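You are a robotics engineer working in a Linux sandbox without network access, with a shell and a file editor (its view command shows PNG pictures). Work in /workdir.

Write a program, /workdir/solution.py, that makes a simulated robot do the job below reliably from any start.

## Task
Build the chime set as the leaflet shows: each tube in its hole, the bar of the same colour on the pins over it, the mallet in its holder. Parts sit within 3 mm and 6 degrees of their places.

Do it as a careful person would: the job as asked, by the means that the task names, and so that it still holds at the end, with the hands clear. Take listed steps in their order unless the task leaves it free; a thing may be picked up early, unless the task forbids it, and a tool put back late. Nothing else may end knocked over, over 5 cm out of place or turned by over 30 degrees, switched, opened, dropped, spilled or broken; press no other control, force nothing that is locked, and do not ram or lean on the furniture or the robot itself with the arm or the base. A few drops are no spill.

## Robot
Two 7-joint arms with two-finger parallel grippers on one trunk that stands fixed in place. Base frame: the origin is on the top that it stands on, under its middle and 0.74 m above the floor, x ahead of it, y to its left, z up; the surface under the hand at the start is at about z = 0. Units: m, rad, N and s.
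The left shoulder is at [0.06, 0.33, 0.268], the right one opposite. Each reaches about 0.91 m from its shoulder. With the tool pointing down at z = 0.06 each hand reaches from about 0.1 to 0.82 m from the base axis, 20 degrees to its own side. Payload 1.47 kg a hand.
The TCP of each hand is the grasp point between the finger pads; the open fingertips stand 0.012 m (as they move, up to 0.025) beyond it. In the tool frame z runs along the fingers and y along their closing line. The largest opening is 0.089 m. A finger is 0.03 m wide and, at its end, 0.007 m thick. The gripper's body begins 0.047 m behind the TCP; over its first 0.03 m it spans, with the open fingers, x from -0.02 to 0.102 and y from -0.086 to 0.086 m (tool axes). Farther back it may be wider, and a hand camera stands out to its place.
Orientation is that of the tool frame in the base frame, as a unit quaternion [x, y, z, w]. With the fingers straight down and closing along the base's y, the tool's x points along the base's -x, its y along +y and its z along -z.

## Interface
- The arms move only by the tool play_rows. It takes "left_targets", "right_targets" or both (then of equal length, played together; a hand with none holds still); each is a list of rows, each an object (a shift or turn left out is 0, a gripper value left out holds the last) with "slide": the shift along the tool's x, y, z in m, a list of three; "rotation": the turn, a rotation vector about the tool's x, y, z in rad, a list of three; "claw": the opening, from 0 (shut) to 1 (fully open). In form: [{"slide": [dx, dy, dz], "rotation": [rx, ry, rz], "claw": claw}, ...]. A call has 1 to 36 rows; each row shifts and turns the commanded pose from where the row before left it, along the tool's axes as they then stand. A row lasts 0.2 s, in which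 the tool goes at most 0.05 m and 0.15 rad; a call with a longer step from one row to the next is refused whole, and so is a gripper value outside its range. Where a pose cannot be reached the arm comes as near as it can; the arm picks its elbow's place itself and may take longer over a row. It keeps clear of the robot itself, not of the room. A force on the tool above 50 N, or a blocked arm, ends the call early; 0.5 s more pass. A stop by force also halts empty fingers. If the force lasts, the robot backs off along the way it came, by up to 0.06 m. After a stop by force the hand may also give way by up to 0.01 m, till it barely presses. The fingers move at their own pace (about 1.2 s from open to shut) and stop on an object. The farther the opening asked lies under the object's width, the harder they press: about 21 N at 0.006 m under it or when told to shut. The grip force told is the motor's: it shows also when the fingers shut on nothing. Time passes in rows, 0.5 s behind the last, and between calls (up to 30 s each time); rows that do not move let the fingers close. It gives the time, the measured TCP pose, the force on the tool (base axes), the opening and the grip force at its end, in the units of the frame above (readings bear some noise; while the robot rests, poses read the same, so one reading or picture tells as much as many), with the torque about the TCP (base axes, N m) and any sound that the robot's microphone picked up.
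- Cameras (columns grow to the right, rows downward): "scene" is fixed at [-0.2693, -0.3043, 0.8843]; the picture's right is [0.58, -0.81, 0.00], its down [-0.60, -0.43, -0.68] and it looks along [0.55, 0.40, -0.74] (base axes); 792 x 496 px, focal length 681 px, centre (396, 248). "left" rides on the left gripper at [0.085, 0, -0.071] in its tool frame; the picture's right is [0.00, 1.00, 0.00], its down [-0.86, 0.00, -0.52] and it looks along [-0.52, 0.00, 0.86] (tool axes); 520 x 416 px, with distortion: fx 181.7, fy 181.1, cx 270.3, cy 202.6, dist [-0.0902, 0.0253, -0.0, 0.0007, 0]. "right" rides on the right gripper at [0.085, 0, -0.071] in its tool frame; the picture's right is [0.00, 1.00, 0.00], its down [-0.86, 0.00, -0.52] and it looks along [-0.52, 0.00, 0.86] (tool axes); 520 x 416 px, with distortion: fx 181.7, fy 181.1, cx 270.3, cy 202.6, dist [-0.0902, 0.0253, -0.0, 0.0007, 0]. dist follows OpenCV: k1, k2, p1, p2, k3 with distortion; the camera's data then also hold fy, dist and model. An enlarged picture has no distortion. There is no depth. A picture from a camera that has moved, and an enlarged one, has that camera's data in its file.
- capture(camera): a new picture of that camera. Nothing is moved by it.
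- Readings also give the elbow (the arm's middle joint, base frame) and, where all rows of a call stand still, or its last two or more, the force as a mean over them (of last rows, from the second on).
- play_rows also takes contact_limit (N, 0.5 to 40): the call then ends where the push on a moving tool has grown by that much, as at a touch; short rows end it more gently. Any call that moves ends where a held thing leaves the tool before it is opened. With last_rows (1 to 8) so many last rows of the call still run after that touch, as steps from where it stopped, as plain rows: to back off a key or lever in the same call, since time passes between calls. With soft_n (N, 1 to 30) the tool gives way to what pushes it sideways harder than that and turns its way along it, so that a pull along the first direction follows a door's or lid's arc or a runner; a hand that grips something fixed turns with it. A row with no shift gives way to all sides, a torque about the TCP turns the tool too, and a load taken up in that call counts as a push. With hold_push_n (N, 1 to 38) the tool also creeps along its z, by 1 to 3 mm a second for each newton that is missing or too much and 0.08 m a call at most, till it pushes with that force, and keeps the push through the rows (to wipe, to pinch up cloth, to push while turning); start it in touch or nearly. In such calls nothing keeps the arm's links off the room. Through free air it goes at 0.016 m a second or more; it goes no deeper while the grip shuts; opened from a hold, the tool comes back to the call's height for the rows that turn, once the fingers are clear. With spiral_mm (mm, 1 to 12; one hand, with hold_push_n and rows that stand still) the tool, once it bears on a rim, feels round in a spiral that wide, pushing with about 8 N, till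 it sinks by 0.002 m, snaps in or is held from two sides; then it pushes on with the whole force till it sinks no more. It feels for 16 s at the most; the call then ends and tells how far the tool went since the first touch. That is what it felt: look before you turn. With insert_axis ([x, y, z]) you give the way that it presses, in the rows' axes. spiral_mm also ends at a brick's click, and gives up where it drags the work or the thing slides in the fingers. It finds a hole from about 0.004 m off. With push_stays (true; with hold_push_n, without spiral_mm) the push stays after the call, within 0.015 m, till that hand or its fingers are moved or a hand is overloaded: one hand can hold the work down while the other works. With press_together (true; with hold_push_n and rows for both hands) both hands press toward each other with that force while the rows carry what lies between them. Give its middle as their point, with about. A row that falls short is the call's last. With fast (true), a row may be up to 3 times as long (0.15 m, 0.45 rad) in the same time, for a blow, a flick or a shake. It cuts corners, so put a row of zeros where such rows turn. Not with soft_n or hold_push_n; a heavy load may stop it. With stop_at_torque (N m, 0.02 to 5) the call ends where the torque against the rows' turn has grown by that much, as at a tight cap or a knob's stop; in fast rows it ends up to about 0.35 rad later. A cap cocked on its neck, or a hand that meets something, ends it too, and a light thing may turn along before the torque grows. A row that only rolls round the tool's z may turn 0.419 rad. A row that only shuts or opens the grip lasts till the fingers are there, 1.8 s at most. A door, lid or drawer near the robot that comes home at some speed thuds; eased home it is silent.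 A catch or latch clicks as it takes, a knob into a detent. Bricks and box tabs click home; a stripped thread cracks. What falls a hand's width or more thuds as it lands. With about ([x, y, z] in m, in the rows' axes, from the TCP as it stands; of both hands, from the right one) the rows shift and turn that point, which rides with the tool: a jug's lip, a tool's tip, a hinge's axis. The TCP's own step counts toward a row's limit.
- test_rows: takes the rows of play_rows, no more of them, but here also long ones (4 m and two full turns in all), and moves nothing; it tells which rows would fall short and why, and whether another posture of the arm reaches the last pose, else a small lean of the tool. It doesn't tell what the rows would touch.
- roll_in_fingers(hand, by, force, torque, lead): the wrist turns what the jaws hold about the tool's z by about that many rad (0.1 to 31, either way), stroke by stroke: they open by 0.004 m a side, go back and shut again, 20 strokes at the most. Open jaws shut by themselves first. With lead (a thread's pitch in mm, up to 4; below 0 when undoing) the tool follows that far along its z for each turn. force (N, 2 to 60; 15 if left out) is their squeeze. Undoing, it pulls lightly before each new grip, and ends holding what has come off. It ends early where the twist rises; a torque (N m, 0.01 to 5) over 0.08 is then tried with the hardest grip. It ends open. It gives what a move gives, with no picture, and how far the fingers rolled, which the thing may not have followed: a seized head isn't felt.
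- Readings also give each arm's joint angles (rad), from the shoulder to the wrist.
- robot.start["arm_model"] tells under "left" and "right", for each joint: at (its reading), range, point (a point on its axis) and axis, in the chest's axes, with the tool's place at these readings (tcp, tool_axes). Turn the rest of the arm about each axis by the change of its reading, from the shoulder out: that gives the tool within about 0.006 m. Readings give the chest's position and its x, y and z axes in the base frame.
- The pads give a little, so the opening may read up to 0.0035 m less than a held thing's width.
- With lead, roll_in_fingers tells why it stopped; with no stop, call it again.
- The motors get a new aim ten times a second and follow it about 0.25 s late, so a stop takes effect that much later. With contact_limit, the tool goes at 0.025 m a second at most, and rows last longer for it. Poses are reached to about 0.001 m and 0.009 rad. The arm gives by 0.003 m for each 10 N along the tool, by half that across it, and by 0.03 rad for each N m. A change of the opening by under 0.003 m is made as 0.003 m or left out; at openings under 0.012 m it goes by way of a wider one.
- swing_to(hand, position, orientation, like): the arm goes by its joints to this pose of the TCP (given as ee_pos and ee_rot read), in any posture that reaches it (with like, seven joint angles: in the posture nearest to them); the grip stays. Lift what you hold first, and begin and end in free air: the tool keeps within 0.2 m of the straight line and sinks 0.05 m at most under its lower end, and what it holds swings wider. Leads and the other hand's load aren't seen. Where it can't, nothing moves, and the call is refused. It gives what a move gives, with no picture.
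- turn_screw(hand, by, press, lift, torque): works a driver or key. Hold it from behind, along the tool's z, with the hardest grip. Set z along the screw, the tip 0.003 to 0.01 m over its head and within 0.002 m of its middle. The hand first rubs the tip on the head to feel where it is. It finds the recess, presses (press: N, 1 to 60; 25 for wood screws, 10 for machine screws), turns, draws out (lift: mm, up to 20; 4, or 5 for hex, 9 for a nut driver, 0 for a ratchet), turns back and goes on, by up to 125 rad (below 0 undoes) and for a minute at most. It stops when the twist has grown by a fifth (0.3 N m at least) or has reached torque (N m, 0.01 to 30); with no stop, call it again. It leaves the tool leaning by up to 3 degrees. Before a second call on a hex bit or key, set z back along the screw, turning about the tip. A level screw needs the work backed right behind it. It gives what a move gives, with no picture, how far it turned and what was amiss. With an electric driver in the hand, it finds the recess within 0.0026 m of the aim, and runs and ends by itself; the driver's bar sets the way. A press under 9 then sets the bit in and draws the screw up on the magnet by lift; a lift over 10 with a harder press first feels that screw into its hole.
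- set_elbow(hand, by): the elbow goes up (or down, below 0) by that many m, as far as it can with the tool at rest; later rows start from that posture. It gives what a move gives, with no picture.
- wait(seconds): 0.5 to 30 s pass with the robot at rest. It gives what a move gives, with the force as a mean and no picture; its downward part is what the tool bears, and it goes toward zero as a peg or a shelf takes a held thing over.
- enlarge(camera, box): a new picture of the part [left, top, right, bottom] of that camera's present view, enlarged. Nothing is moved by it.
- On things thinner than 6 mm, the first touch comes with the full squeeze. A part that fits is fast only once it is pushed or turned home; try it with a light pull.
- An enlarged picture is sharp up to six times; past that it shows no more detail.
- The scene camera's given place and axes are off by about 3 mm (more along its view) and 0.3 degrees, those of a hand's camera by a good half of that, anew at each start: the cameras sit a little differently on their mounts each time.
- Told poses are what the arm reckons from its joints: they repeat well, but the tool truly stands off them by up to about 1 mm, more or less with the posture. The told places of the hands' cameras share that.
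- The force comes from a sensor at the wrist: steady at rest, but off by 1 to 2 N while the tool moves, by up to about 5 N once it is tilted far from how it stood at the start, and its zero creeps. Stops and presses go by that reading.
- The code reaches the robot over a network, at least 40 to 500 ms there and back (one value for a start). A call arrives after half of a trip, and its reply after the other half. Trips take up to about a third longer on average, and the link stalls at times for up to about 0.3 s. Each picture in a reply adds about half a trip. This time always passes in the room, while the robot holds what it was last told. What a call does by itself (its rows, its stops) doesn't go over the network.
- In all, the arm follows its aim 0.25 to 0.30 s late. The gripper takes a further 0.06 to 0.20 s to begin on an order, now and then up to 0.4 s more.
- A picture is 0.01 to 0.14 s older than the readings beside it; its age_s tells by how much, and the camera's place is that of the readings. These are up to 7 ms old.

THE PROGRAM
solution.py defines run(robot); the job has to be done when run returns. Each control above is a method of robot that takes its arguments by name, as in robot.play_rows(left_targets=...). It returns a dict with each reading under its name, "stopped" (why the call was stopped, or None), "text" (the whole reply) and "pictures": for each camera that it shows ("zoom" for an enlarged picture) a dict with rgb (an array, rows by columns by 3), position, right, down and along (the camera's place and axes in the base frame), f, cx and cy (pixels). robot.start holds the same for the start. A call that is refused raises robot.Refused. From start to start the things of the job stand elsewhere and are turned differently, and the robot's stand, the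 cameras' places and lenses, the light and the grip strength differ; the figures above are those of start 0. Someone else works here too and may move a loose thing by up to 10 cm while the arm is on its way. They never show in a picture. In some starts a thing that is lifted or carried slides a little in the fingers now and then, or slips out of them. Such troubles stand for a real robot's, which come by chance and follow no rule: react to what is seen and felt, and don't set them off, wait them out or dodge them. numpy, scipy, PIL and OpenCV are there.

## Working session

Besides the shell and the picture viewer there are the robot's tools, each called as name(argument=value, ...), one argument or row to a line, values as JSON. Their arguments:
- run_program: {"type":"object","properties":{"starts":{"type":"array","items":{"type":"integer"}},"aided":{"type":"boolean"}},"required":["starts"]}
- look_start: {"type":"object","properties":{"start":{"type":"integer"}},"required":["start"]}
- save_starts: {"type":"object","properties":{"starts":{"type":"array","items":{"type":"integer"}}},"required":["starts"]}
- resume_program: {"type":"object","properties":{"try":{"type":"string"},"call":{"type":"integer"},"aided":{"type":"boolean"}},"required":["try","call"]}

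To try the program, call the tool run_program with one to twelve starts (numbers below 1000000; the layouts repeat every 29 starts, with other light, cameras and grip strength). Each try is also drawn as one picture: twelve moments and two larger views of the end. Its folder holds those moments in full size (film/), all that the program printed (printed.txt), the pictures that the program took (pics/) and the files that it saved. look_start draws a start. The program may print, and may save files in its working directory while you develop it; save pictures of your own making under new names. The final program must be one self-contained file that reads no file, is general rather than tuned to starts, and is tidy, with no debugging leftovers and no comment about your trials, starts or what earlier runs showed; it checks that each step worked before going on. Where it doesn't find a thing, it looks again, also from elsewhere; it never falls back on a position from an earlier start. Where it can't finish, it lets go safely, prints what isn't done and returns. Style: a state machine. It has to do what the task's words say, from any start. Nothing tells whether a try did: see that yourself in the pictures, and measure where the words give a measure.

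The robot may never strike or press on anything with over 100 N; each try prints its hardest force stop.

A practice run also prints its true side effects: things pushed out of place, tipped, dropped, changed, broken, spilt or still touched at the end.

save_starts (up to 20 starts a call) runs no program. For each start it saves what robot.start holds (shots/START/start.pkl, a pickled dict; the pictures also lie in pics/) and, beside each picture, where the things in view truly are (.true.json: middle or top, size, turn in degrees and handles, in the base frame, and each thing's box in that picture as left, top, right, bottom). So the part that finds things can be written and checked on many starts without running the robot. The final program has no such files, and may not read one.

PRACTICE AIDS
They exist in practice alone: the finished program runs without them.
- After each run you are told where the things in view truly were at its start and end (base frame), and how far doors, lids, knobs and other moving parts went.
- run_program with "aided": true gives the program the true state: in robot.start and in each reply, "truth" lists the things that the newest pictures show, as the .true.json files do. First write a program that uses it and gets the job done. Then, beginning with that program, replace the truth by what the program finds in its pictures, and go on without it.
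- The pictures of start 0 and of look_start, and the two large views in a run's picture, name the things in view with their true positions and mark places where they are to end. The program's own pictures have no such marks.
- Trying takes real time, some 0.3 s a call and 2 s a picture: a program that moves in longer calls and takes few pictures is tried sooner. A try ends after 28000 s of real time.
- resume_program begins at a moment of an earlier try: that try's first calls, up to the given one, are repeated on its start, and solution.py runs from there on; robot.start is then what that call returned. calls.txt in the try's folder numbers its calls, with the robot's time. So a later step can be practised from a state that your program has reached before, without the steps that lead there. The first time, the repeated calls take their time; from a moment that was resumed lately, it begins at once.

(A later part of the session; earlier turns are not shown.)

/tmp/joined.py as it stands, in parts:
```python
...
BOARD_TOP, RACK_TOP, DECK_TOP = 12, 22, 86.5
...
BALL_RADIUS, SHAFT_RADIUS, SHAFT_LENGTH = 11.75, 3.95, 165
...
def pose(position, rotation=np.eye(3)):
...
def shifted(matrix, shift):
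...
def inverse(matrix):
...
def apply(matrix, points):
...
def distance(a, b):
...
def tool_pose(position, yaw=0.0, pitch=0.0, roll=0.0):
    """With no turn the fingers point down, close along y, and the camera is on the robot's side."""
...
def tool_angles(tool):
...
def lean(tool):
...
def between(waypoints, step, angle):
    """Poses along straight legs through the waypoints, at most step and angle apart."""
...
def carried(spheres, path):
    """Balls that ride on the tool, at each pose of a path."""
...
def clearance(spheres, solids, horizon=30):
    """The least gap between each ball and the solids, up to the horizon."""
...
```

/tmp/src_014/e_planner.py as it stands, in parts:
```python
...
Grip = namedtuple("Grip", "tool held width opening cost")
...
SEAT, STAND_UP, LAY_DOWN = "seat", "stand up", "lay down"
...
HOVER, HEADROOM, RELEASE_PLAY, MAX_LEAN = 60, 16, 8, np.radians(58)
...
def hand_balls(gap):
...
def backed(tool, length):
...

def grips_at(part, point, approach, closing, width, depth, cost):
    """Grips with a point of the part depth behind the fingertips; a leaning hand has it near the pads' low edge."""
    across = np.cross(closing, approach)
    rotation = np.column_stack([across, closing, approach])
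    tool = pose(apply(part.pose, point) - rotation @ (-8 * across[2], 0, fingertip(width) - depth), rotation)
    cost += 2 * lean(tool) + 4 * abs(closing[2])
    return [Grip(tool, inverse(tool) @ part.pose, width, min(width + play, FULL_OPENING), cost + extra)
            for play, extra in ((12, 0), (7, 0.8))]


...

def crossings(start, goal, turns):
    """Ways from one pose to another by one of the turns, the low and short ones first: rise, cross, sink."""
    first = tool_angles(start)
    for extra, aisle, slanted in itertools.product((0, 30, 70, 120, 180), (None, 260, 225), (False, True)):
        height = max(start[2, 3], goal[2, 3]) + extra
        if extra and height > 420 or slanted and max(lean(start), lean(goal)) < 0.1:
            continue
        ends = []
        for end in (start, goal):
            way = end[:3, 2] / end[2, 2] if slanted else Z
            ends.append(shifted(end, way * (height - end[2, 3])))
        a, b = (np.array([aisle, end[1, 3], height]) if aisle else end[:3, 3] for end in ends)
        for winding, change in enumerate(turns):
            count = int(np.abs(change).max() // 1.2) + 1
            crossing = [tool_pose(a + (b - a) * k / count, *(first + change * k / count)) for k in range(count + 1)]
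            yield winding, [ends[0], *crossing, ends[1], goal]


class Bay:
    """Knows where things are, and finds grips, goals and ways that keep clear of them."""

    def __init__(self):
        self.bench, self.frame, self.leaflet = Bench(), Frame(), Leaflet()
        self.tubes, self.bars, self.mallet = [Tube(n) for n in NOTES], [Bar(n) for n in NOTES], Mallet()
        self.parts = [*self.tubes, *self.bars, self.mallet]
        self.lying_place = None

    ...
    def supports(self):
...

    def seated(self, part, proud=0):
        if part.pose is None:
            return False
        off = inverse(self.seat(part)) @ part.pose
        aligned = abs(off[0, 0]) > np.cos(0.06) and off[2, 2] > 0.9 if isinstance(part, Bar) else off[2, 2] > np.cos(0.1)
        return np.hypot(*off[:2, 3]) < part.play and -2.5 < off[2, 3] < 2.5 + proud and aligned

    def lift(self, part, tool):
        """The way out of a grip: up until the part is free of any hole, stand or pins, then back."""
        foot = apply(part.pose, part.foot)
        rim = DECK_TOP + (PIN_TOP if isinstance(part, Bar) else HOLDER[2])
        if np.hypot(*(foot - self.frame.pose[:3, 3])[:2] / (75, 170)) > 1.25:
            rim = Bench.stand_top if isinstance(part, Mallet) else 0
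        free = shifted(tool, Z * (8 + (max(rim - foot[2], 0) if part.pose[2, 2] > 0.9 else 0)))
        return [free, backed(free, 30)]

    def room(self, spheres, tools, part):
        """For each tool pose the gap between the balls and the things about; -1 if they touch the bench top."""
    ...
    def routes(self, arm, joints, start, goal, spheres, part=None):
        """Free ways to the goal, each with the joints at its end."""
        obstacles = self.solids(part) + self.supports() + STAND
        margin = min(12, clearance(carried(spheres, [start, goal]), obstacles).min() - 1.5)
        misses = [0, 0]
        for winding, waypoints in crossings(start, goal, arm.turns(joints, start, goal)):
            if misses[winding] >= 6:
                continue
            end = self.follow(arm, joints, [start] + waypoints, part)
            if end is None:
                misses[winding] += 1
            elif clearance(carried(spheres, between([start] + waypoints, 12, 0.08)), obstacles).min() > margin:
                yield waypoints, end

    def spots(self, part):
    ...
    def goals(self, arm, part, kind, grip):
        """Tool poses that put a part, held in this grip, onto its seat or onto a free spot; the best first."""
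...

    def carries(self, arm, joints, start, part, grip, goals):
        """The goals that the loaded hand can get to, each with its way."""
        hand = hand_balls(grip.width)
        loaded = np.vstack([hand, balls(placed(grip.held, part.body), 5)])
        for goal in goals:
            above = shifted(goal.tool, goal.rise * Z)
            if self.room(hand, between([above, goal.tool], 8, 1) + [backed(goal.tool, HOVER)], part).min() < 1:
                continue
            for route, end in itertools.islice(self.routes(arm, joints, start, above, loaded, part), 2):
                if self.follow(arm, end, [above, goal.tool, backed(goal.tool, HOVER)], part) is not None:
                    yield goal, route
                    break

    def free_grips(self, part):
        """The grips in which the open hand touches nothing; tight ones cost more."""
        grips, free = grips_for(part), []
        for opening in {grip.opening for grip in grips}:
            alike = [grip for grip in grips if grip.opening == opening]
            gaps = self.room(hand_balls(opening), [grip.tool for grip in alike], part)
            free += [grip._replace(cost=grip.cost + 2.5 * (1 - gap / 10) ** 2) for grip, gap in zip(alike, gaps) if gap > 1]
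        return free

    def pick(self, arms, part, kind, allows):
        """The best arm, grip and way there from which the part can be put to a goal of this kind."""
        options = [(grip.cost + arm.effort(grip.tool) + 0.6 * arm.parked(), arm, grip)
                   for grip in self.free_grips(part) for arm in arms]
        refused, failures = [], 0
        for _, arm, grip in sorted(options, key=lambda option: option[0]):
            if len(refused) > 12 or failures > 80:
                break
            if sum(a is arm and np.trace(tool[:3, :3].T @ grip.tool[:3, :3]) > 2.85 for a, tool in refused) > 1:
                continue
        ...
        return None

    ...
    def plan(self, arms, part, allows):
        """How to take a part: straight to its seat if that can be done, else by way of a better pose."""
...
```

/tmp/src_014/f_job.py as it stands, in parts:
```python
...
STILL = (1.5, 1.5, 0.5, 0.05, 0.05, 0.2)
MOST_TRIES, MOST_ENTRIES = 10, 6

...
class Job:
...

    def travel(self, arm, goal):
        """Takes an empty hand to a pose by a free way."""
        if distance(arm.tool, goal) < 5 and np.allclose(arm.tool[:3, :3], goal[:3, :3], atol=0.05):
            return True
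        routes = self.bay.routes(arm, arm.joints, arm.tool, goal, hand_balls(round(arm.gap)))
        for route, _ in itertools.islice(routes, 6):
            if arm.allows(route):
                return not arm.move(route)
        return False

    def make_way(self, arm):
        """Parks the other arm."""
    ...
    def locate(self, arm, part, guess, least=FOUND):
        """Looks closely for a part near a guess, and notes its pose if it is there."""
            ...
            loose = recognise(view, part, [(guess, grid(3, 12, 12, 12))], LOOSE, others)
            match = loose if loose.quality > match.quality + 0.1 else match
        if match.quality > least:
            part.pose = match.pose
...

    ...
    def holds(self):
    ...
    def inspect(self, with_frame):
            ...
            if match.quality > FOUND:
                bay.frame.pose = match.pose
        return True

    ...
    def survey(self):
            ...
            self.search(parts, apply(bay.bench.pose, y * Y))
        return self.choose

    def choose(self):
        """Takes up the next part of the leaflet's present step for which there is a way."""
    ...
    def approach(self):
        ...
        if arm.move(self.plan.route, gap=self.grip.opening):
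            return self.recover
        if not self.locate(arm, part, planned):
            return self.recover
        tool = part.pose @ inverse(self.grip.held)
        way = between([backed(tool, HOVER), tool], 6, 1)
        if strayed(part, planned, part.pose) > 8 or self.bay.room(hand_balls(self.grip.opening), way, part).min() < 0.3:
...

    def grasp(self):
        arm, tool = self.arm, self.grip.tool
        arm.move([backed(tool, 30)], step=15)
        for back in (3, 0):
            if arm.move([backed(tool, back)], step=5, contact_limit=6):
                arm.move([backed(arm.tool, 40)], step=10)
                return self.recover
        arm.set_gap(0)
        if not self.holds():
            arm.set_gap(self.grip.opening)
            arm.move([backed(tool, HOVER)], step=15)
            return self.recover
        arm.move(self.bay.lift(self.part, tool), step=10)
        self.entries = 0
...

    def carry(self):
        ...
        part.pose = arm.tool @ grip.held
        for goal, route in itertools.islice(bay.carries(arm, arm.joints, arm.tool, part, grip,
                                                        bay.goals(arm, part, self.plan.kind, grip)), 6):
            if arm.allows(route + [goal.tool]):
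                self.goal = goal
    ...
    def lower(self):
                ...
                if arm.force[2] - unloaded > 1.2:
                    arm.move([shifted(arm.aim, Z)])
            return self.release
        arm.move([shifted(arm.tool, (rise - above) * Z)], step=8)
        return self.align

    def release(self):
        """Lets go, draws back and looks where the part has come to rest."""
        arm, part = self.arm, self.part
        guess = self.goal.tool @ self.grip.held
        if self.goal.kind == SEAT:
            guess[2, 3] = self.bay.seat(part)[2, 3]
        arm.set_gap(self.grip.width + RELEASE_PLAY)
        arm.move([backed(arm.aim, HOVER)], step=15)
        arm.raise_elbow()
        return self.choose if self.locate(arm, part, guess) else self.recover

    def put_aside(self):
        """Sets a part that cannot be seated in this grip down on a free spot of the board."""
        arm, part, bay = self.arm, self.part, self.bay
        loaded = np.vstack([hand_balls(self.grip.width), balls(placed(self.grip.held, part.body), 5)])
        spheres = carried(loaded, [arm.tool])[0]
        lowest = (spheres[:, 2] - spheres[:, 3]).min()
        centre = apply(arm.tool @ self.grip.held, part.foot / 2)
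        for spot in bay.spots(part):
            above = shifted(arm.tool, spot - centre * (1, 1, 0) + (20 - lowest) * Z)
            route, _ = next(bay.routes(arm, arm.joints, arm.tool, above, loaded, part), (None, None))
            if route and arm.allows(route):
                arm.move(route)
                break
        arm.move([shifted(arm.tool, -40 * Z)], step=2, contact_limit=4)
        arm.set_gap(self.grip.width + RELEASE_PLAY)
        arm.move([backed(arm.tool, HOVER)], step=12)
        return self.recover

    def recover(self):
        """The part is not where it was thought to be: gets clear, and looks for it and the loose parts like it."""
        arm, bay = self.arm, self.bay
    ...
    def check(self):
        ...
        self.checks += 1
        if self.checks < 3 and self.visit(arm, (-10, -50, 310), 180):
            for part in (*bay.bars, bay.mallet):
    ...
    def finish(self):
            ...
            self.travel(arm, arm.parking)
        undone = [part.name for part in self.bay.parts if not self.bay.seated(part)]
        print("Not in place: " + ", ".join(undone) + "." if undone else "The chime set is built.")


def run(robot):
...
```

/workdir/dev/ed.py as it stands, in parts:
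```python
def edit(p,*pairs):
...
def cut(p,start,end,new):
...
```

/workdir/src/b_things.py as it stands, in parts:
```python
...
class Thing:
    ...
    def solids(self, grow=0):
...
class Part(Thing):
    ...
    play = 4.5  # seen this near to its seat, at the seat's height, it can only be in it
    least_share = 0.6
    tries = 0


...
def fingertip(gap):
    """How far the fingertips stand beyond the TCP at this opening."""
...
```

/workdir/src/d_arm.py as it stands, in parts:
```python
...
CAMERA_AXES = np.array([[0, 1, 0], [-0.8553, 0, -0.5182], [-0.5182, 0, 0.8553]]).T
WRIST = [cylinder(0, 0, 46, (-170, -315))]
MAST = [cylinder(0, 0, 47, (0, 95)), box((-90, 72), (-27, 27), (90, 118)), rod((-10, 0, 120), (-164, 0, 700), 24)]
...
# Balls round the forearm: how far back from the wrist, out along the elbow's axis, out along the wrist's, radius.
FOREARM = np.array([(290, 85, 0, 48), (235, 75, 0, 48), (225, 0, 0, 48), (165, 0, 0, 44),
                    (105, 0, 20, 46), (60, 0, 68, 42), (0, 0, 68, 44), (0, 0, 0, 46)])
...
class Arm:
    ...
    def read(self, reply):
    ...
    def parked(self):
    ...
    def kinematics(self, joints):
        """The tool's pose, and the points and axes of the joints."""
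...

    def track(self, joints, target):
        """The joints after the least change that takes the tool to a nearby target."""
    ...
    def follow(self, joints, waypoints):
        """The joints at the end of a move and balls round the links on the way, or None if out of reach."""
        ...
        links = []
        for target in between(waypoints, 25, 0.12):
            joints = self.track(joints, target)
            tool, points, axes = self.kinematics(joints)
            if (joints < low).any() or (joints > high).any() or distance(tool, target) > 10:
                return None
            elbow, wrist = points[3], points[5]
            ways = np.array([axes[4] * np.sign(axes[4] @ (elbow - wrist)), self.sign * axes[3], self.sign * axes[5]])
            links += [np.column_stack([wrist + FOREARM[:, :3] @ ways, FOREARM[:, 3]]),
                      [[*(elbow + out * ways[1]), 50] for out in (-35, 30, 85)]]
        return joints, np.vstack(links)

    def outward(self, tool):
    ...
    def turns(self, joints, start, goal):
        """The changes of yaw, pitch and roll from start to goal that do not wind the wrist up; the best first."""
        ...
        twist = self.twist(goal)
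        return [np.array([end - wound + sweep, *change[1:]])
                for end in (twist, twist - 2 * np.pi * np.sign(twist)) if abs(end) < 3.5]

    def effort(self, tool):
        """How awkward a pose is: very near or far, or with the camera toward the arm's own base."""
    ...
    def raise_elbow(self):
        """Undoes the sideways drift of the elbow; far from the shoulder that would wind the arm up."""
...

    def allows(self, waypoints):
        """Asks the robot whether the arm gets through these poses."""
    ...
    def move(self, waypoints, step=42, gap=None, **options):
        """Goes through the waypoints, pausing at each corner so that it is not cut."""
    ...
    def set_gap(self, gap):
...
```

View /workdir/start0/pics/000_scene.png

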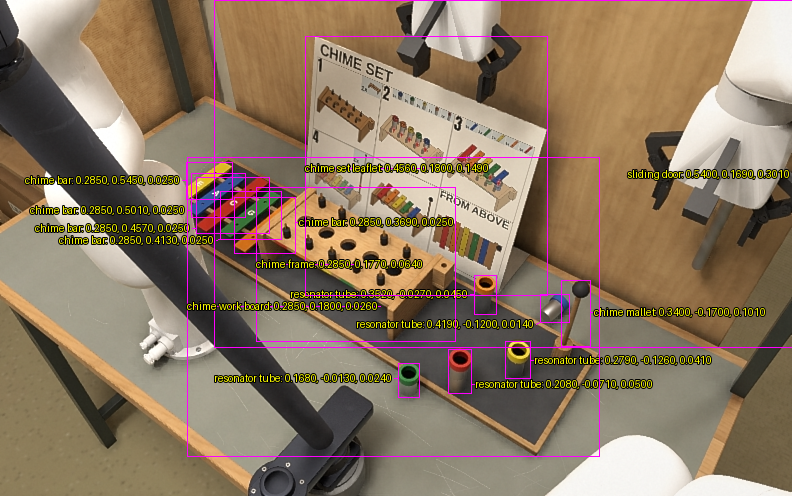

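View /workdir/view/m1.png

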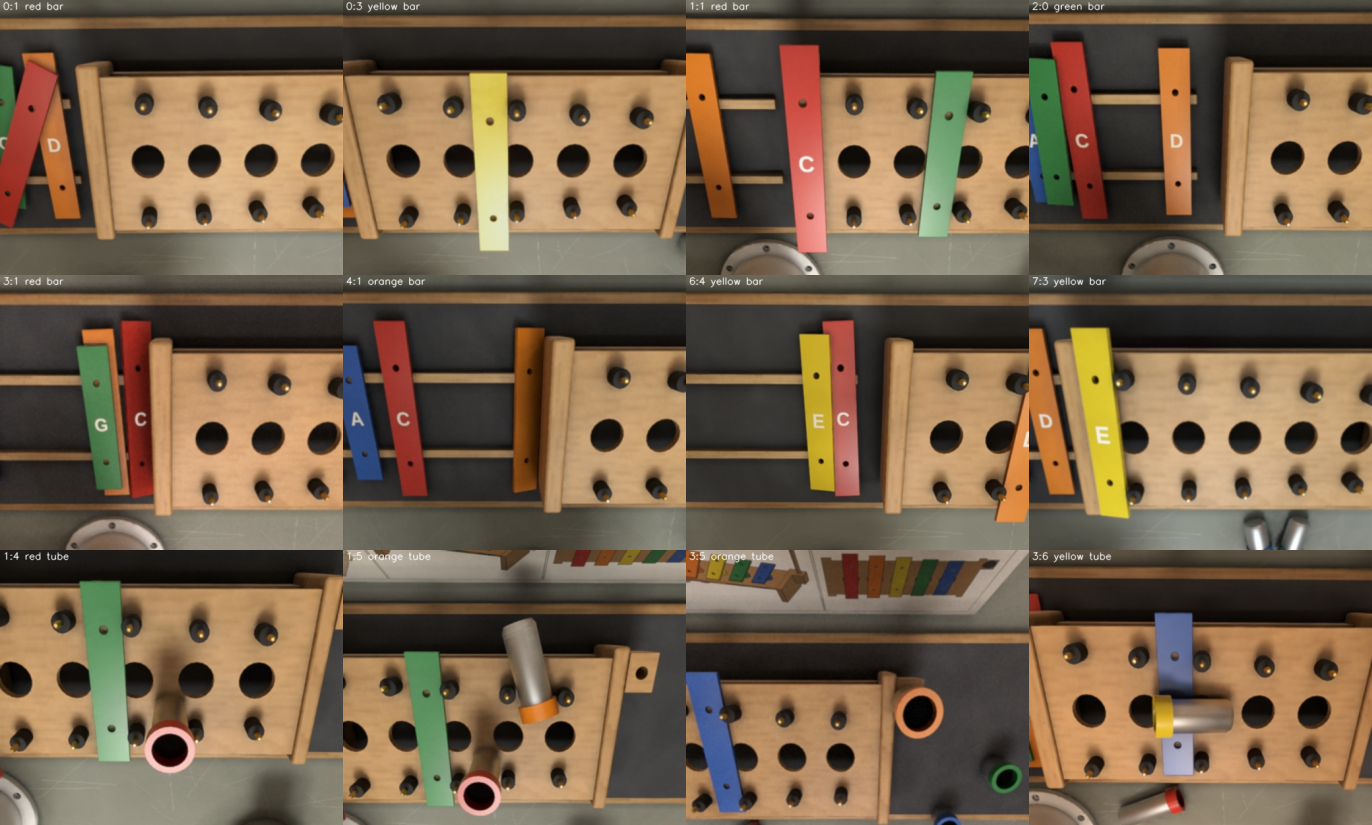

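```bash
cd /workdir; grep -h "play" runs/014_start*/log.txt | grep -E "\[ ?280\.[0-9 ]* +-?47[78]" | awk '{print $4, $0}' | sed -E 's/^(left|right).*q\[/\1 [/' | sort | uniq | shuf -n 14 --random-source=src/f_job.py | sort; cat dev/p1.py dev/lib.py
```

```text
left [ 0.5 -1.  -0.6  2.3 -0.5  1.7  1.6] 
play [  19   17]     play right n40  -> [ 280.  -478.7  340.6] [90.  -0.2  0.3] gap44.5 F[-0.3 -0.3  0.1] q[-0.5 -0.7 -0.1  2.3 -0.1  1.5  1.1] 
play [  23   17]     play right n40  -> [ 280.5 -478.   339.7] [89.8  0.2  0.2] gap44.0 F[-0.4 -0.4  0. ] q[-0.5 -0.7 -0.1  2.3 -0.   1.5  1. ] 
play [  23   19]     play right n40  -> [ 280.3 -477.6  340.2] [90.4 -0.1  0.2] gap43.5 F[-0.1  0.5 -0.6] q[-0.5 -0.7 -0.1  2.3 -0.   1.5  1. ] 
play [  50   36]     play left n14  -> [280.9 477.3 340.2] [-90.2  -0.    0. ] gap43.7 F[-0.1 -0.2  0.3] q[-0.7 -0.7  0.1  2.3  0.   1.5  0.9] 
play [  52   37]     play left n14  -> [280.7 477.8 340.1] [-90.   -0.2   0. ] gap43.5 F[-0.1 -0.3  0.2] q[-0.6 -0.7 -0.   2.3 -0.   1.5  1. ] 
play [  53   41]     play left n14  -> [280.1 477.8 340.7] [-89.8   0.3   0.5] gap43.7 F[-0.3  0.1 -0.4] q[-0.6 -0.7  0.   2.3  0.   1.5  1. ] 
play [  55   40]     play left n14  -> [280.1 477.4 340.1] [-90.   -0.   -0.2] gap44.0 F[ 0.  -0.3 -0.2] q[-0.6 -0.7  0.   2.3  0.   1.5  1. ] 
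play [ 553  352]     play left n14  -> [280.4 478.  339.9] [-89.8  -0.3  -0.2] gap44.0 F[-0.5  0.1 -0.3] q[-0.6 -0.7  0.   2.3  0.   1.5  1. ] 
play [ 589  390]     play left n14  -> [280.4 478.4 340.6] [-90.   -0.2  -0.1] gap34.1 F[-0.2 -0.1 -0.2] q[-0.1 -0.8 -0.3  2.3 -0.2  1.6  1.3] 
play [ 743  511]     play left n26  -> [280.6 477.8 339.7] [-89.8  -0.2   0.2] gap34.1 F[-0.2 -0.2 -0.1] q[-0.  -0.8 -0.4  2.3 -0.3  1.6  1.3] 
play [ 861  582]     play right n14  -> [ 280.3 -478.3  341.2] [89.8  0.2 -0.1] gap31.6 F[0.3 0.1 0.3] q[ 0.  -0.8 -0.4  2.3 -0.3  1.6  1.3] 
play [ 952  637]     play left n26  -> [280.  478.8 339.7] [-89.8  -0.2  -0. ] gap33.9 F[-0.2 -0.7 -0.9] q[ 0.5 -1.  -0.6  2.3 -0.5  1.7  1.6] 
right [-0.5 -0.7 -0.1  2.3 -0.   1.5  1. ] 
from lib import *
import pickle, truth
def world(k):
    T=truth.things(k); bay=Bay(); b=1000*np.array(T['chime work board']['centre'])
    bay.bench.pose=pose((b[0],b[1]+9,0)); bay.frame.pose=pose((b[0],b[1]+9,87))
    l=1000*np.array(T['chime set leaflet']['centre']); bay.leaflet.pose=pose((l[0]-55,l[1],0))
    for n,t,br in zip(NOTES,bay.tubes,bay.bars):
        d=T['tube '+n.colour]; c=1000*np.array(d['centre'])
        if d['tilt']<20: t.pose=pose((c[0],c[1],1000*d['foot_top_z'][1]))
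        else:
            u=heading(np.radians(d['yaw']-90)); out=(c-b)*(1,0,0) if abs(c[0]-b[0])>100 else (c-b)*(0,1,0)
            t.pose=t.lying(c*(1,1,0),u*np.sign(u@out))
        br.pose=pose((b[0],b[1]+dict(orange=189,green=233,red=277,blue=321,yellow=365)[n.colour],27))
    bay.mallet.pose=pose((b[0]+55,b[1]-350,177))
    return bay
def planar(arm):
    if abs(arm.joints[2])<.6: return
    j=arm.joints
    for _ in range(60):
        t,p,ax=arm.kinematics(j); J=np.hstack([np.cross(ax,t[:3,3]-p)/1000,ax]).T; n=np.linalg.svd(J)[2][-1]
        n*=np.sign(n[:3]@np.cross(ax[:3],p[3]-p[:3])[:,2]); k=arm.track(j+.06*n,arm.tool)
        if arm.kinematics(k)[1][3,2]<=p[3,2] or (np.abs(k)[[0,2,4,6]]>3).any() or k[3]>max(3.1,j[3]) or k[1]<-2: break
        j=k
    arm.joints=j
def sim(arm,w):
    f=arm.follow(arm.joints,[arm.tool]+w); assert f is not None
    arm.joints=f[0]; arm.tool=w[-1]
def goto(bay,arm,g):
    r=next(bay.routes(arm,arm.joints,arm.tool,g,hand_balls(arm.gap)),None)
    if r is None: print('  NO ROUTE',arm.side,arm.tool[:3,3],g[:3,3]); return
    sim(arm,r[0]); return True
def ang(t): return np.degrees(tool_angles(t)).round().astype(int)
if __name__=='__main__':
  for k in map(int,sys.argv[1:]):
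    class Rb: start=pickle.load(open(f'/workdir/shots/{k}/start.pkl','rb'))
    arms=[Arm(Rb,s) for s in('left','right')]; bay=world(k); print('start',k)
    look={a.side:tool_pose(apply(bay.bench.pose,(-10,y,330)),np.pi) for a,y in zip(arms,(270,-230))}
    for a in arms:
        sim(a,[tool_pose((280,a.tool[1,3],360))]); a.gap=40; goto(bay,a,look[a.side])
    order=sorted(bay.tubes,key=lambda t:-round(t.pose[2,2]))+[bay.bars[i] for i in (3,1,0,4,2)]+[bay.mallet]
    for part in order:
        for _ in range(4):
            t=time.time(); pl=bay.plan(arms,part,lambda a,w:all(o is a or o.parked() or goto(bay,o,o.parking) for o in arms))
            if not pl: print('  FAIL',part.name,part.pose[:3,3]); break
            a,g=pl.arm,pl.grip; lift=bay.lift(part,g.tool); sim(a,pl.route+[g.tool]); q=a.joints; sim(a,lift)
            goal,route=next(bay.carries(a,a.joints,a.tool,part,g,bay.goals(a,part,pl.kind,g)))
            gap=bay.room(hand_balls(g.opening),[g.tool],part)[0]
            sim(a,route+[goal.tool]); part.pose=bay.seat(part) if pl.kind==SEAT else goal.tool@g.held
            if len(sys.argv)<4 or abs(a.joints[2])>1.2 or abs(q[2])>1.2 or pl.kind!=SEAT or g.cost>1.5 and isinstance(part,Tube) or time.time()-t>3: print(f'  {part.name:12s} {a.side:5s} {pl.kind:8s} at{g.tool[:3,3].round()} {ang(g.tool)} w{g.width:.0f}/{g.opening:.0f} gap{gap:.1f} c{g.cost:.1f} -> {goal.tool[:3,3].round()} {ang(goal.tool)} h{max(w[2,3] for w in route):.0f} q{q.round(1)} {time.time()-t:.1f}s')
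            sim(a,[backed(goal.tool,HOVER)]); planar(a)
            if pl.kind==SEAT: break
import sys, json, glob, os, time
sys.path.insert(0,'/workdir/dev')
_src=''.join(open(f).read() for f in sorted(glob.glob('/workdir/src/[a-y]_*.py')))
open('/tmp/joined.py','w').write(_src)
exec(compile(_src,'/tmp/joined.py','exec'))
from mont import mont
np.set_printoptions(precision=2,suppress=True,linewidth=170)
def load(path):
    d=json.load(open(path.replace('.png','.json')))
    d['rgb']=cv2.imread(path)[:,:,::-1].copy()
    return d
CAM=np.array([85,0,-71.])
CAMAX=np.array([[0,1,0],[-0.8553,0,-0.5182],[-0.5182,0,0.8553]]).T
def tool_of(v):
    R=v.axes@CAMAX.T
    return pose(v.eye-R@CAM,R)
def draw(v,items,scale=1.5,others=()):
    im=cv2.resize(np.clip(v.rgb,0,255).astype(np.uint8)[:,:,::-1],None,fx=scale,fy=scale,interpolation=cv2.INTER_CUBIC)
    for th,at in items:
        P,N,K=v.edges(th,at,list(others))
        for p,k in zip(v.project(P),K):
            cv2.circle(im,tuple(np.round(((p+.5)*scale-.5)*16).astype(int).tolist()),20,[(255,255,0),(0,255,0),(255,0,0),(255,0,255)][k],-1,cv2.LINE_AA,4)
    return im
def show(at): return f'{at[:3,3]} z{at[:3,2]*57.3} x{at[:3,0]*57.3}'
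def wire(v,im,solids,scale=1.5,col=(0,255,0)):
    for s in solids:
        if s.round:
            a=np.linspace(0,2*np.pi,25); L=[np.column_stack([s.half[0]*np.cos(a),s.half[0]*np.sin(a),0*a+z]) for z in(-s.half[2],s.half[2])]
        else:
            C=np.array(list(itertools.product((-1,1),repeat=3)))
            L=[np.linspace(a,b,12)*s.half for a in C for b in C if np.abs(a-b).sum()==2 and (a<=b).all()]
        for l in L:
            P=apply(s.pose,l)
            if ((P-v.eye)@v.axes[:,2]<10).any(): continue
            cv2.polylines(im,[np.round(((v.project(P)+.5)*scale-.5)*16).astype(np.int32)],False,col,1,cv2.LINE_AA,4)
    return im
```

```bash
cd /workdir; cat > /tmp/e1.py <<'EOF'
import sys; sys.path.insert(0,'/workdir/dev')
from ed import *
edit('src/b_things.py',
("    least_share = 0.6\n    tries = 0\n", "    least_share = 0.6\n    tries, snags = 0, ()\n"))
edit('src/d_arm.py',
("FOREARM = np.array", "FOREARM = np.array"),
('''        for target in between(waypoints, 25, 0.12):
            joints = self.track(joints, target)
            tool, points, axes = self.kinematics(joints)
            if (joints < low).any() or (joints > high).any() or distance(tool, target) > 10:
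                return None
            elbow, wrist = points[3], points[5]
            ways = np.array([axes[4] * np.sign(axes[4] @ (elbow - wrist)), self.sign * axes[3], self.sign * axes[5]])
            links += [np.column_stack([wrist + FOREARM[:, :3] @ ways, FOREARM[:, 3]]),
                      [[*(elbow + out * ways[1]), 50] for out in (-35, 30, 85)]]
        return joints, np.vstack(links)
''','''        for target in between(waypoints, 25, 0.12):
            joints = self.track(joints, target)
            tool, spheres = self.posture(joints)
            if (joints < low).any() or (joints > high).any() or distance(tool, target) > 10:
                return None
            links.append(spheres)
        return joints, np.vstack(links)
'''),
('''    def track(self, joints, target):''','''    def posture(self, joints):
        """The tool's pose, and balls round the forearm and the elbow."""
        tool, points, axes = self.kinematics(joints)
        elbow, wrist = points[3], points[5]
        ways = np.array([axes[4] * np.sign(axes[4] @ (elbow - wrist)), self.sign * axes[3], self.sign * axes[5]])
        return tool, np.vstack([np.column_stack([wrist + FOREARM[:, :3] @ ways, FOREARM[:, 3]]),
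                                [[*(elbow + out * ways[1]), 50] for out in (-35, 30, 85)]])

    def track(self, joints, target):'''),
('''        return [np.array([end - wound + sweep, *change[1:]])
                for end in (twist, twist - 2 * np.pi * np.sign(twist)) if abs(end) < 3.5]
''','''        ends = sorted((twist, twist - 2 * np.pi * np.sign(twist)),
                      key=lambda end: abs(end - wound) + 8 * max(abs(end) - 2.6, 0))
        return [np.array([end - wound + sweep, *change[1:]]) for end in ends if abs(end) < 3.5]
'''),
('''    def allows(self, waypoints):''','''    def swing_to_parking(self):
        with contextlib.suppress(self.robot.Refused):
            self.read(self.robot.swing_to(
                hand=self.side, position=(self.parking[:3, 3] / 1000).tolist(), like=PARKED_JOINTS.tolist(),
                orientation=Rotation.from_matrix(self.parking[:3, :3]).as_quat().tolist()))

    def allows(self, waypoints):'''),
("WRIST = [", "PARKED_JOINTS = np.array([-0.55, -0.7, 0, 2.3, 0, 1.5, 1.0])\nWRIST = ["),
)
cut('src/e_planner.py','def crossings(','class Bay','''def crossings(start, goal, change):
    """Ways from one pose to another by a change of yaw, pitch and roll, the low and short ones first."""
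    first, count = tool_angles(start), int(np.abs(change).max() // 1.2) + 1
    for extra, aisle, slanted in itertools.product((0, 30, 70, 120, 180), (None, 260, 225), (False, True)):
        height = max(start[2, 3], goal[2, 3]) + extra
        if extra and height > 420 or slanted and not 0.1 < max(lean(start), lean(goal)) < 1.3:
            continue
        ends = [shifted(end, (end[:3, 2] / end[2, 2] if slanted else Z) * (height - end[2, 3])) for end in (start, goal)]
        a, b = (np.array([aisle, end[1, 3], height]) if aisle else end[:3, 3] for end in ends)
        crossing = [tool_pose(a + (b - a) * k / count, *(first + change * k / count)) for k in range(count + 1)]
        yield [ends[0], *crossing, ends[1], goal]


''')
edit('src/e_planner.py',
('''        misses = [0, 0]
        for winding, waypoints in crossings(start, goal, arm.turns(joints, start, goal)):
            if misses[winding] >= 6:
                continue
            end = self.follow(arm, joints, [start] + waypoints, part)
            if end is None:
                misses[winding] += 1
            elif clearance(carried(spheres, between([start] + waypoints, 12, 0.08)), obstacles).min() > margin:
                yield waypoints, end
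''','''        for change in arm.turns(joints, start, goal):
            misses = 0
            for waypoints in crossings(start, goal, change):
                end = self.follow(arm, joints, [start] + waypoints, part)
                misses += end is None
                if misses >= 6:
                    break
                path = between([start] + waypoints, 12, 0.08)
                if end is not None and clearance(carried(spheres, path), obstacles).min() > margin:
                    yield waypoints, end

    def can_swing(self, arm):
        """Whether the empty hand and the links stay well clear of things on a swing to the parking posture."""
        tools, links = zip(*map(arm.posture, np.linspace(arm.joints, PARKED_JOINTS, 60)))
        spheres = np.vstack([*links, *carried(hand_balls(round(arm.gap)), tools)])
        return clearance(spheres, self.solids() + self.supports() + MAST).min() > 25
'''),
('''    def seated(self, part, proud=0):''','''    def move_frame(self, at):
        """Takes a new measure of the frame's pose; what is seated in it goes along."""
        for part in filter(self.seated, self.parts):
            part.pose = at @ inverse(self.frame.pose) @ part.pose
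        self.frame.pose = at

    def seated(self, part, proud=0):'''),
('''    def lift(self, part, tool):''','''    def mallet_leans(self):
        return self.seated(self.mallet) and np.hypot(*(self.mallet.pose - self.seat(self.mallet))[:2, 3]) > 3.5

    def lift(self, part, tool):'''),
('''        if np.hypot(*(foot - self.frame.pose[:3, 3])[:2] / (75, 170)) > 1.25:
''','''        x, y, _ = apply(inverse(self.frame.pose), foot)
        if abs(x) > 68 or not -161 < y < 137 or foot[2] < RACK_TOP:
'''),
('''    def carries(self, arm, joints, start, part, grip, goals):
        """The goals that the loaded hand can get to, each with its way."""''','''    def carries(self, arm, joints, start, part, grip, goals, ways=1):
        """The goals that the loaded hand can get to, each with up to so many ways."""'''),
('''            for route, end in itertools.islice(self.routes(arm, joints, start, above, loaded, part), 2):
                if self.follow(arm, end, [above, goal.tool, backed(goal.tool, HOVER)], part) is not None:
                    yield goal, route
                    break
''','''            routes = itertools.islice(self.routes(arm, joints, start, above, loaded, part), ways + 1)
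            down_and_away = [above, goal.tool, backed(goal.tool, HOVER)]
            yield from itertools.islice(((goal, route) for route, end in routes
                                         if self.follow(arm, end, down_and_away, part) is not None), ways)
'''),
('''        options = [(grip.cost + arm.effort(grip.tool) + 0.6 * arm.parked(), arm, grip)
                   for grip in self.free_grips(part) for arm in arms]
''','''        options = [(grip.cost + arm.effort(grip.tool) + 0.6 * arm.parked()
                    + 3 * sum(alike(snag, grip.tool) for snag in part.snags), arm, grip)
                   for grip in self.free_grips(part) for arm in arms]
'''),
("sum(a is arm and np.trace(tool[:3, :3].T @ grip.tool[:3, :3]) > 2.85 for a, tool in refused)", "sum(a is arm and alike(tool, grip.tool) for a, tool in refused)"),
('''            alike = [grip for grip in grips if grip.opening == opening]
            gaps = self.room(hand_balls(opening), [grip.tool for grip in alike], part)
            free += [grip._replace(cost=grip.cost + 2.5 * (1 - gap / 10) ** 2) for grip, gap in zip(alike, gaps) if gap > 1]
''','''            some = [grip for grip in grips if grip.opening == opening]
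            gaps = self.room(hand_balls(opening), [grip.tool for grip in some], part)
            free += [grip._replace(cost=grip.cost + 2.5 * (1 - gap / 10) ** 2)
                     for grip, gap in zip(some, gaps) if gap > 1]
'''),
('''def grips_at(''','''def alike(a, b):
    return distance(a, b) < 20 and np.trace(a[:3, :3].T @ b[:3, :3]) > 2.85


def grips_at('''),
)
edit('src/f_job.py',
("MOST_TRIES, MOST_ENTRIES = 10, 6","MOST_TRIES, MOST_ENTRIES = 10, 8"),
('''    def travel(self, arm, goal):
        """Takes an empty hand to a pose by a free way."""
        if distance(arm.tool, goal) < 5 and np.allclose(arm.tool[:3, :3], goal[:3, :3], atol=0.05):
            return True
        routes = self.bay.routes(arm, arm.joints, arm.tool, goal, hand_balls(round(arm.gap)))
        for route, _ in itertools.islice(routes, 6):
            if arm.allows(route):
                return not arm.move(route)
        return False
''','''    def cross(self, arm, goal):
        """Takes an empty hand to a pose by a free way."""
        if distance(arm.tool, goal) < 5 and np.allclose(arm.tool[:3, :3], goal[:3, :3], atol=0.05):
            return True
        routes = self.bay.routes(arm, arm.joints, arm.tool, goal, hand_balls(round(arm.gap)))
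        for route, _ in itertools.islice(routes, 6):
            if arm.allows(route):
                return not arm.move(route)
        return False

    def travel(self, arm, goal):
        """Crosses to a pose; an arm that is too wound up for that first swings back to its parking posture."""
        if self.cross(arm, goal):
            arm.raise_elbow()
            return True
        if np.abs(arm.joints - PARKED_JOINTS)[(0, 2, 4),].max() < 1.5:
            return False
        self.cross(arm, pose((280, arm.tool[1, 3], 380), arm.tool[:3, :3]))
        if self.bay.can_swing(arm):
            arm.swing_to_parking()
        return self.cross(arm, goal)
'''),
('''            match = loose if loose.quality > match.quality + 0.1 else match
        if match.quality > least:''','''            if loose.quality > match.quality + 0.1 and loose.pose[2, 3] > guess[2, 3] - 2:
                match = loose
        if match.quality > least:'''),
("                bay.frame.pose = match.pose\n        return True","                bay.move_frame(match.pose)\n        return True"),
('''                return self.choose
        return self.check
''','''                return self.choose
        return self.straighten if bay.mallet_leans() and bay.mallet.tries < MOST_TRIES else self.check
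'''),
('''        arm, tool = self.arm, self.grip.tool
        arm.move([backed(tool, 30)], step=15)
        for back in (3, 0):
            if arm.move([backed(tool, back)], step=5, contact_limit=6):
                arm.move([backed(arm.tool, 40)], step=10)
                return self.recover
        arm.set_gap(0)
        if not self.holds():
            arm.set_gap(self.grip.opening)
            arm.move([backed(tool, HOVER)], step=15)
            return self.recover
''','''        arm, tool = self.arm, self.grip.tool
        arm.move([backed(tool, 30)], step=15)
        touched = any(arm.move([backed(tool, back)], step=5, contact_limit=6) for back in (3, 0))
        if touched or arm.set_gap(0) or not self.holds():
            self.part.snags += (tool,)
            arm.set_gap(self.grip.opening)
            arm.move([backed(tool, HOVER)], step=12)
            return self.recover
'''),
('''        for goal, route in itertools.islice(bay.carries(arm, arm.joints, arm.tool, part, grip,
                                                        bay.goals(arm, part, self.plan.kind, grip)), 6):
''','''        goals = bay.goals(arm, part, self.plan.kind, grip)
        for goal, route in itertools.islice(bay.carries(arm, arm.joints, arm.tool, part, grip, goals, 3), 15):
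'''),
('''                    arm.move([shifted(arm.aim, Z)])
            return self.release
''','''                    arm.move([shifted(arm.aim, Z)])
            part.pose = tool @ self.grip.held
            if kind == SEAT:
                part.pose[2, 3] = self.bay.seat(part)[2, 3]
            return self.release
'''),
('''        arm, part = self.arm, self.part
        guess = self.goal.tool @ self.grip.held
        if self.goal.kind == SEAT:
            guess[2, 3] = self.bay.seat(part)[2, 3]
        arm.set_gap(self.grip.width + RELEASE_PLAY)
        arm.move([backed(arm.aim, HOVER)], step=15)
        arm.raise_elbow()
        return self.choose if self.locate(arm, part, guess) else self.recover
''','''        arm, part = self.arm, self.part
        for play in (2.5, RELEASE_PLAY):
            arm.set_gap(self.grip.width + play)
        arm.move([backed(arm.aim, HOVER)], step=15)
        arm.raise_elbow()
        return self.choose if self.locate(arm, part, part.pose) else self.recover

    def straighten(self):
        """Stands a mallet that leans in its holder upright, by closing the fingers on its ball over the hole."""
        arm, bay, mallet = self.arms["right"], self.bay, self.bay.mallet
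        mallet.tries += 2
        seat, width = bay.seat(mallet), 2 * BALL_RADIUS
        x, y, _ = (mallet.pose - seat)[:3, 3]
        for stray in (0, 0.3, -0.3, 0.6, -0.6):
            tools = [tool_pose(seat[:3, 3] + (fingertip(width) - 16) * Z, np.arctan2(y, x) + stray + side * np.pi / 2)
                     for side in (1, -1)]
            for tool in sorted(tools, key=arm.effort):
                if (bay.room(hand_balls(50), [tool], mallet)[0] > 5 and self.make_way(arm)
                        and self.cross(arm, backed(tool, HOVER)) and arm.allows([tool])):
                    self.arm, self.part, self.grip = arm, mallet, Grip(tool, inverse(tool) @ seat, width, 50, 0)
                    arm.set_gap(self.grip.opening)
                    arm.move([backed(tool, 30)], step=15)
                    if not any(arm.move([backed(tool, back)], step=5, contact_limit=4) for back in (3, 0)):
                        for gap in (width + 8, width + 3, width - 2):
                            arm.set_gap(gap)
                        mallet.pose = seat
                    return self.release
        return self.choose
'''),
('''        if self.checks < 3 and''','''        if self.checks < 4 and'''),
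('''                    return self.recover
        return self.finish
''','''                    return self.recover
            if bay.mallet_leans():
                return self.choose
        return self.finish
'''),
('''        undone = [part.name for part in self.bay.parts if not self.bay.seated(part)]
''','''        undone = [part.name for part in self.bay.parts if not self.bay.seated(part)]
        if self.bay.mallet_leans():
            undone.append("the mallet leans in its holder")
'''),
)
EOF
python3 /tmp/e1.py && ./mk.sh && time python3 dev/p1.py 8 10 12 14 16 17 18 19 20 21 22 23 24 25 26 27 28 2>&1 | cut -c1-190
```

```text
1562 solution.py
start 8
  red tube     left  seat     at[167. -65.  86.] [105   0   0] w30/42 gap10.0 c0.0 -> [285. 279. 114.] [180   0   0] h219 q[-0.4 -0.3  1.7  2.4  0.5  0.7 -0.4] 0.5s
  blue bar     left  seat     at[285. 501.  45.] [180   0   0] w26/38 gap1.8 c1.7 -> [285.  99. 127.] [180   0   0] h155 q[ 0.4 -0.5 -1.3  2.9 -0.9  0.7 -0. ] 0.1s
  yellow bar   left  seat     at[285. 545.  45.] [180   0   0] w26/38 gap10.0 c0.0 -> [285. 189. 127.] [180   0   0] h155 q[ 0.6 -0.7 -1.5  2.7 -1.   0.8 -0. ] 0.2s
start 10
  yellow bar   left  seat     at[285. 495.  45.] [180   0   0] w26/38 gap10.0 c0.0 -> [285. 139. 127.] [180   0   0] h155 q[ 0.5 -0.8 -1.4  2.8 -1.1  0.9  0.2] 0.1s
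start 12
  yellow bar   left  seat     at[285. 495.  45.] [180   0   0] w26/38 gap10.0 c0.0 -> [285. 139. 127.] [180   0   0] h155 q[ 0.5 -0.8 -1.4  2.8 -1.1  0.9  0.2] 0.2s
start 14
  yellow bar   left  seat     at[285. 495.  45.] [180   0   0] w26/38 gap10.0 c0.0 -> [285. 139. 127.] [180   0   0] h155 q[ 0.5 -0.8 -1.4  2.8 -1.1  0.9  0.1] 0.2s
start 16
  red tube     right stand up at[ 103. -149.   32.] [ -4 -28   0] w30/42 gap10.0 c1.0 -> [ 250. -193.   86.] [-90  60   0] h102 q[ 1.5 -0.5  0.3  3.2 -0.5  0.6 -0.8] 0.3s
  red tube     right seat     at[ 250. -176.   98.] [-135    0    0] w30/42 gap10.0 c0.0 -> [285. 179. 116.] [-15   0   0] h219 q[-0.4 -1.3  1.2  2.9  1.1  1.4 -1. ] 0.7s
  yellow bar   left  seat     at[285. 445.  45.] [180   0   0] w26/38 gap10.0 c0.0 -> [285.  89. 127.] [180   0   0] h155 q[ 0.5 -0.8 -1.3  2.9 -1.1  0.9  0.3] 0.2s
  mallet       right seat     at[ 340. -270.  186.] [-165    0    0] w24/36 gap10.0 c0.0 -> [335. -60. 231.] [-180    0    0] h281 q[-2.4  0.7  2.7  2.7 -0.3  1.1  0.2] 0.2s
start 17
  red tube     left  seat     at[165. -95.  86.] [105   0   0] w30/42 gap10.0 c0.0 -> [285. 229. 114.] [180   0   0] h219 q[-0.4 -0.8  1.7  2.3  1.   1.  -0.7] 0.7s
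  yellow bar   left  seat     at[285. 495.  45.] [180   0   0] w26/38 gap10.0 c0.0 -> [285. 139. 127.] [180   0   0] h155 q[ 0.5 -0.7 -1.4  2.8 -1.1  0.8  0.1] 0.2s
start 18
start 19
  yellow tube  right stand up at[ 222. -330.   32.] [ 85 -27   0] w30/42 gap10.0 c0.9 -> [ 234. -126.   69.] [180  60   0] h85 q[-0.  -0.7 -0.9  3.2 -0.2  0.7  1.2] 0.3s
  yellow tube  right seat     at[ 250. -126.   81.] [-135    0    0] w30/42 gap10.0 c0.0 -> [285. 139. 114.] [-135    0    0] h202 q[ 1.9 -1.  -1.2  2.8 -1.   1.1  0.8] 0.6s
  yellow bar   left  seat     at[285. 495.  45.] [180   0   0] w26/38 gap10.0 c0.0 -> [285. 139. 127.] [180   0   0] h155 q[ 0.5 -0.8 -1.4  2.8 -1.1  0.9  0.1] 0.2s
  mallet       right seat     at[ 340. -220.  186.] [-165    0    0] w24/36 gap10.0 c0.0 -> [335. -10. 231.] [-180    0    0] h281 q[ 1.8 -1.4 -1.   2.6 -1.   1.7  1. ] 0.2s
start 20
  green tube   right stand up at[138.  87.  32.] [-24 -26   0] w30/42 gap10.0 c0.9 -> [ 250. -142.   59.] [-90  60   0] h105 q[ 1.4  0.3  0.2  2.2 -0.6  0.9 -0.7] 0.6s
  green tube   right seat     at[ 250. -126.   71.] [-135    0    0] w30/42 gap10.0 c0.0 -> [285.  94. 116.] [-165    0    0] h192 q[-0.3 -0.9  1.3  2.8  1.1  1.1 -0.7] 0.3s
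  yellow bar   left  seat     at[285. 495.  45.] [180   0   0] w26/38 gap10.0 c0.0 -> [285. 139. 127.] [180   0   0] h155 q[ 0.5 -0.8 -1.4  2.8 -1.1  0.9  0.2] 0.2s
  mallet       right seat     at[ 340. -220.  186.] [-165    0    0] w24/36 gap10.0 c0.0 -> [335. -10. 231.] [-180    0    0] h281 q[-1.9  0.8  2.3  2.6 -0.6  1.2  0.6] 0.2s
start 21
  yellow tube  right lay down at[ 136. -220.   32.] [179 -26   0] w30/42 gap10.0 c0.9 -> [ 215. -145.   44.] [-90 -26   0] h67 q[ 1.  -0.5 -0.5  3.1 -0.   0.8  0.6] 0.8s
  yellow tube  right stand up at[ 215. -153.   44.] [-90  27   0] w30/42 gap10.0 c0.9 -> [ 207. -217.   69.] [-60 -60   0] h85 q[ 1.1 -0.6 -1.1  3.3 -0.6  0.2 -0.9] 0.3s
  yellow bar   left  seat     at[285. 495.  45.] [180   0   0] w26/38 gap10.0 c0.0 -> [285. 139. 127.] [180   0   0] h155 q[ 0.5 -0.8 -1.4  2.8 -1.1  0.9  0.2] 0.1s
start 22
  FAIL blue tube [ 422.94 -100.52   16.22]
start 23
  blue tube    right lay down at[135. -16.  33.] [148  -5   0] w30/42 gap10.0 c0.2 -> [ 205. -136.   45.] [-135   -5    0] h71 q[ 0.7 -0.1  0.6  2.8  0.3  0.4  1.6] 6.6s
  blue tube    left  stand up at[ 202. -139.   44.] [ 45 -25   0] w30/42 gap10.0 c0.9 -> [ 201. -223.   54.] [150  60   0] h80 q[ 0.6  0.8  1.   1.8 -1.   1.4 -0.3] 1.2s
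  yellow bar   left  seat     at[285. 495.  45.] [180   0   0] w26/38 gap10.0 c0.0 -> [285. 139. 127.] [180   0   0] h155 q[ 0.5 -0.7 -1.3  2.8 -1.   0.8  0.1] 0.2s
start 24
  green tube   right lay down at[ 388. -273.   32.] [-14  -4 -15] w30/42 gap10.0 c1.6 -> [ 148. -176.   45.] [180  -4   0] h189 q[ 1.2  0.  -0.9  2.7 -0.5  0.6 -2.2] 5.9s
  green tube   right stand up at[ 143. -176.   44.] [  0 -26   0] w30/42 gap10.0 c0.9 -> [ 173. -225.   59.] [-60  60   0] h109 q[ 1.5 -0.9  0.2  3.4 -0.4  0.8 -1.2] 0.5s
  green tube   right seat     at[ 165. -211.   71.] [-120    0    0] w30/42 gap10.0 c0.0 -> [235.  44. 116.] [-15   0   0] h192 q[ 0.1 -1.8  1.2  3.2  1.2  1.8 -1. ] 3.3s
  blue bar     left  seat     at[235. 401.  45.] [180   0   0] w26/38 gap1.8 c1.7 -> [235.  -1. 127.] [180   0   0] h155 q[ 0.4 -1.3 -1.3  3.1 -1.3  1.3  0.4] 0.2s
  yellow bar   left  seat     at[235. 445.  45.] [180   0   0] w26/38 gap10.0 c0.0 -> [235.  89. 127.] [180   0   0] h155 q[ 0.4 -1.5 -1.4  3.  -1.4  1.5  0.3] 0.2s
start 25
  yellow tube  right lay down at[ 137. -250.   32.] [178 -26   0] w30/42 gap10.0 c0.9 -> [ 215. -145.   44.] [-90 -26   0] h67 q[ 0.8 -0.6 -0.5  3.2 -0.1  0.9  0.5] 0.9s
  yellow tube  right stand up at[ 215. -153.   44.] [-90  27   0] w30/42 gap10.0 c0.9 -> [ 207. -217.   69.] [-60 -60   0] h85 q[ 1.1 -0.6 -1.   3.3 -0.5  0.1 -0.9] 0.5s
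  green tube   right lay down at[147. 234.  33.] [134   3   0] w30/42 gap10.0 c0.1 -> [ 215. -144.   45.] [-90   3   0] h141 q[ 1.5  0.6 -0.1  1.8 -0.   0.8  2.3] 2.7s
  green tube   right stand up at[ 215. -154.   43.] [-90  56   0] w30/42 gap10.0 c1.9 -> [ 273. -119.   65.] [-30 -30   0] h81 q[ 1.2 -0.9 -2.1  3.2 -0.5  0.2 -1.8] 4.4s
  yellow bar   left  seat     at[285. 495.  45.] [180   0   0] w26/38 gap10.0 c0.0 -> [285. 139. 127.] [180   0   0] h155 q[ 0.5 -0.8 -1.4  2.8 -1.1  0.9  0.2] 0.2s
start 26
  blue bar     left  seat     at[235. 451.  45.] [180   0   0] w26/38 gap1.8 c1.7 -> [235.  49. 127.] [180   0   0] h155 q[ 0.3 -1.3 -1.4  3.  -1.3  1.3  0.2] 0.2s
  yellow bar   left  seat     at[235. 495.  45.] [180   0   0] w26/38 gap10.0 c0.0 -> [235. 139. 127.] [180   0   0] h155 q[ 0.4 -1.5 -1.5  2.9 -1.4  1.6  0.2] 0.2s
start 27
  red tube     left  seat     at[ 142. -109.   86.] [105   0   0] w30/42 gap10.0 c0.0 -> [285. 229. 114.] [180   0   0] h219 q[-0.5 -0.5  1.8  2.3  0.7  0.9 -0.4] 0.7s
  orange tube  left  seat     at[340. -58.  89.] [120   0   0] w30/42 gap10.0 c0.0 -> [285. 184. 116.] [-165    0    0] h210 q[-1.2 -0.5  2.1  2.2  0.6  0.8 -0.5] 0.7s
  green tube   right lay down at[ 404. -116.   32.] [-173    4    0] w25/32 gap4.9 c2.4 -> [ 215. -110.   44.] [90  4  0] h70 q[ 0.3  0.2  0.2  2.5 -0.2  0.4  0.6] 1.9s
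  green tube   left  stand up at[ 215. -148.   44.] [ 90 -26   0] w30/42 gap10.0 c0.9 -> [ 201. -223.   59.] [150  60   0] h79 q[ 1.   0.7  0.4  1.6 -0.4  1.3 -0.1] 2.3s
  blue bar     left  seat     at[285. 451.  45.] [180   0   0] w26/38 gap1.8 c1.7 -> [285.  49. 127.] [180   0   0] h155 q[ 0.6 -0.8 -1.3  2.9 -1.1  0.9  0.3] 0.3s
  yellow bar   left  seat     at[285. 495.  45.] [180   0   0] w26/38 gap10.0 c0.0 -> [285. 139. 127.] [180   0   0] h155 q[ 0.6 -1.  -1.4  2.8 -1.3  1.1  0.2] 0.3s
start 28
  green tube   right lay down at[ 431. -203.   30.] [ 81 -11  -4] w48/60 gap10.0 c1.7 -> [217. -75.  42.] [ 0  0 -4] h248 q[ 0.6  0.1 -0.3  2.6  0.6  0.3  1.5] 5.9s
  green tube   right stand up at[215. -98.  44.] [ 90 -26   0] w30/42 gap10.0 c0.9 -> [ 199. -111.   59.] [-180   60    0] h79 q[ 0.4 -0.4  0.7  3.   1.6  0.4  1.2] 1.1s
  green tube   right seat     at[ 215. -111.   71.] [-120    0    0] w30/42 gap10.0 c0.0 -> [285. 144. 114.] [-135    0    0] h192 q[ 2.  -0.9 -1.2  2.9 -1.   1.   0.7] 0.7s
  mallet       right seat     at[ 340. -170.  186.] [-150    0    0] w24/36 gap10.0 c0.0 -> [335.  40. 231.] [180   0   0] h281 q[ 2.  -1.4 -1.1  2.5 -1.   1.7  0.9] 0.2s
real	1m42.623s
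user	1m41.533s
sys	0m1.091s
```

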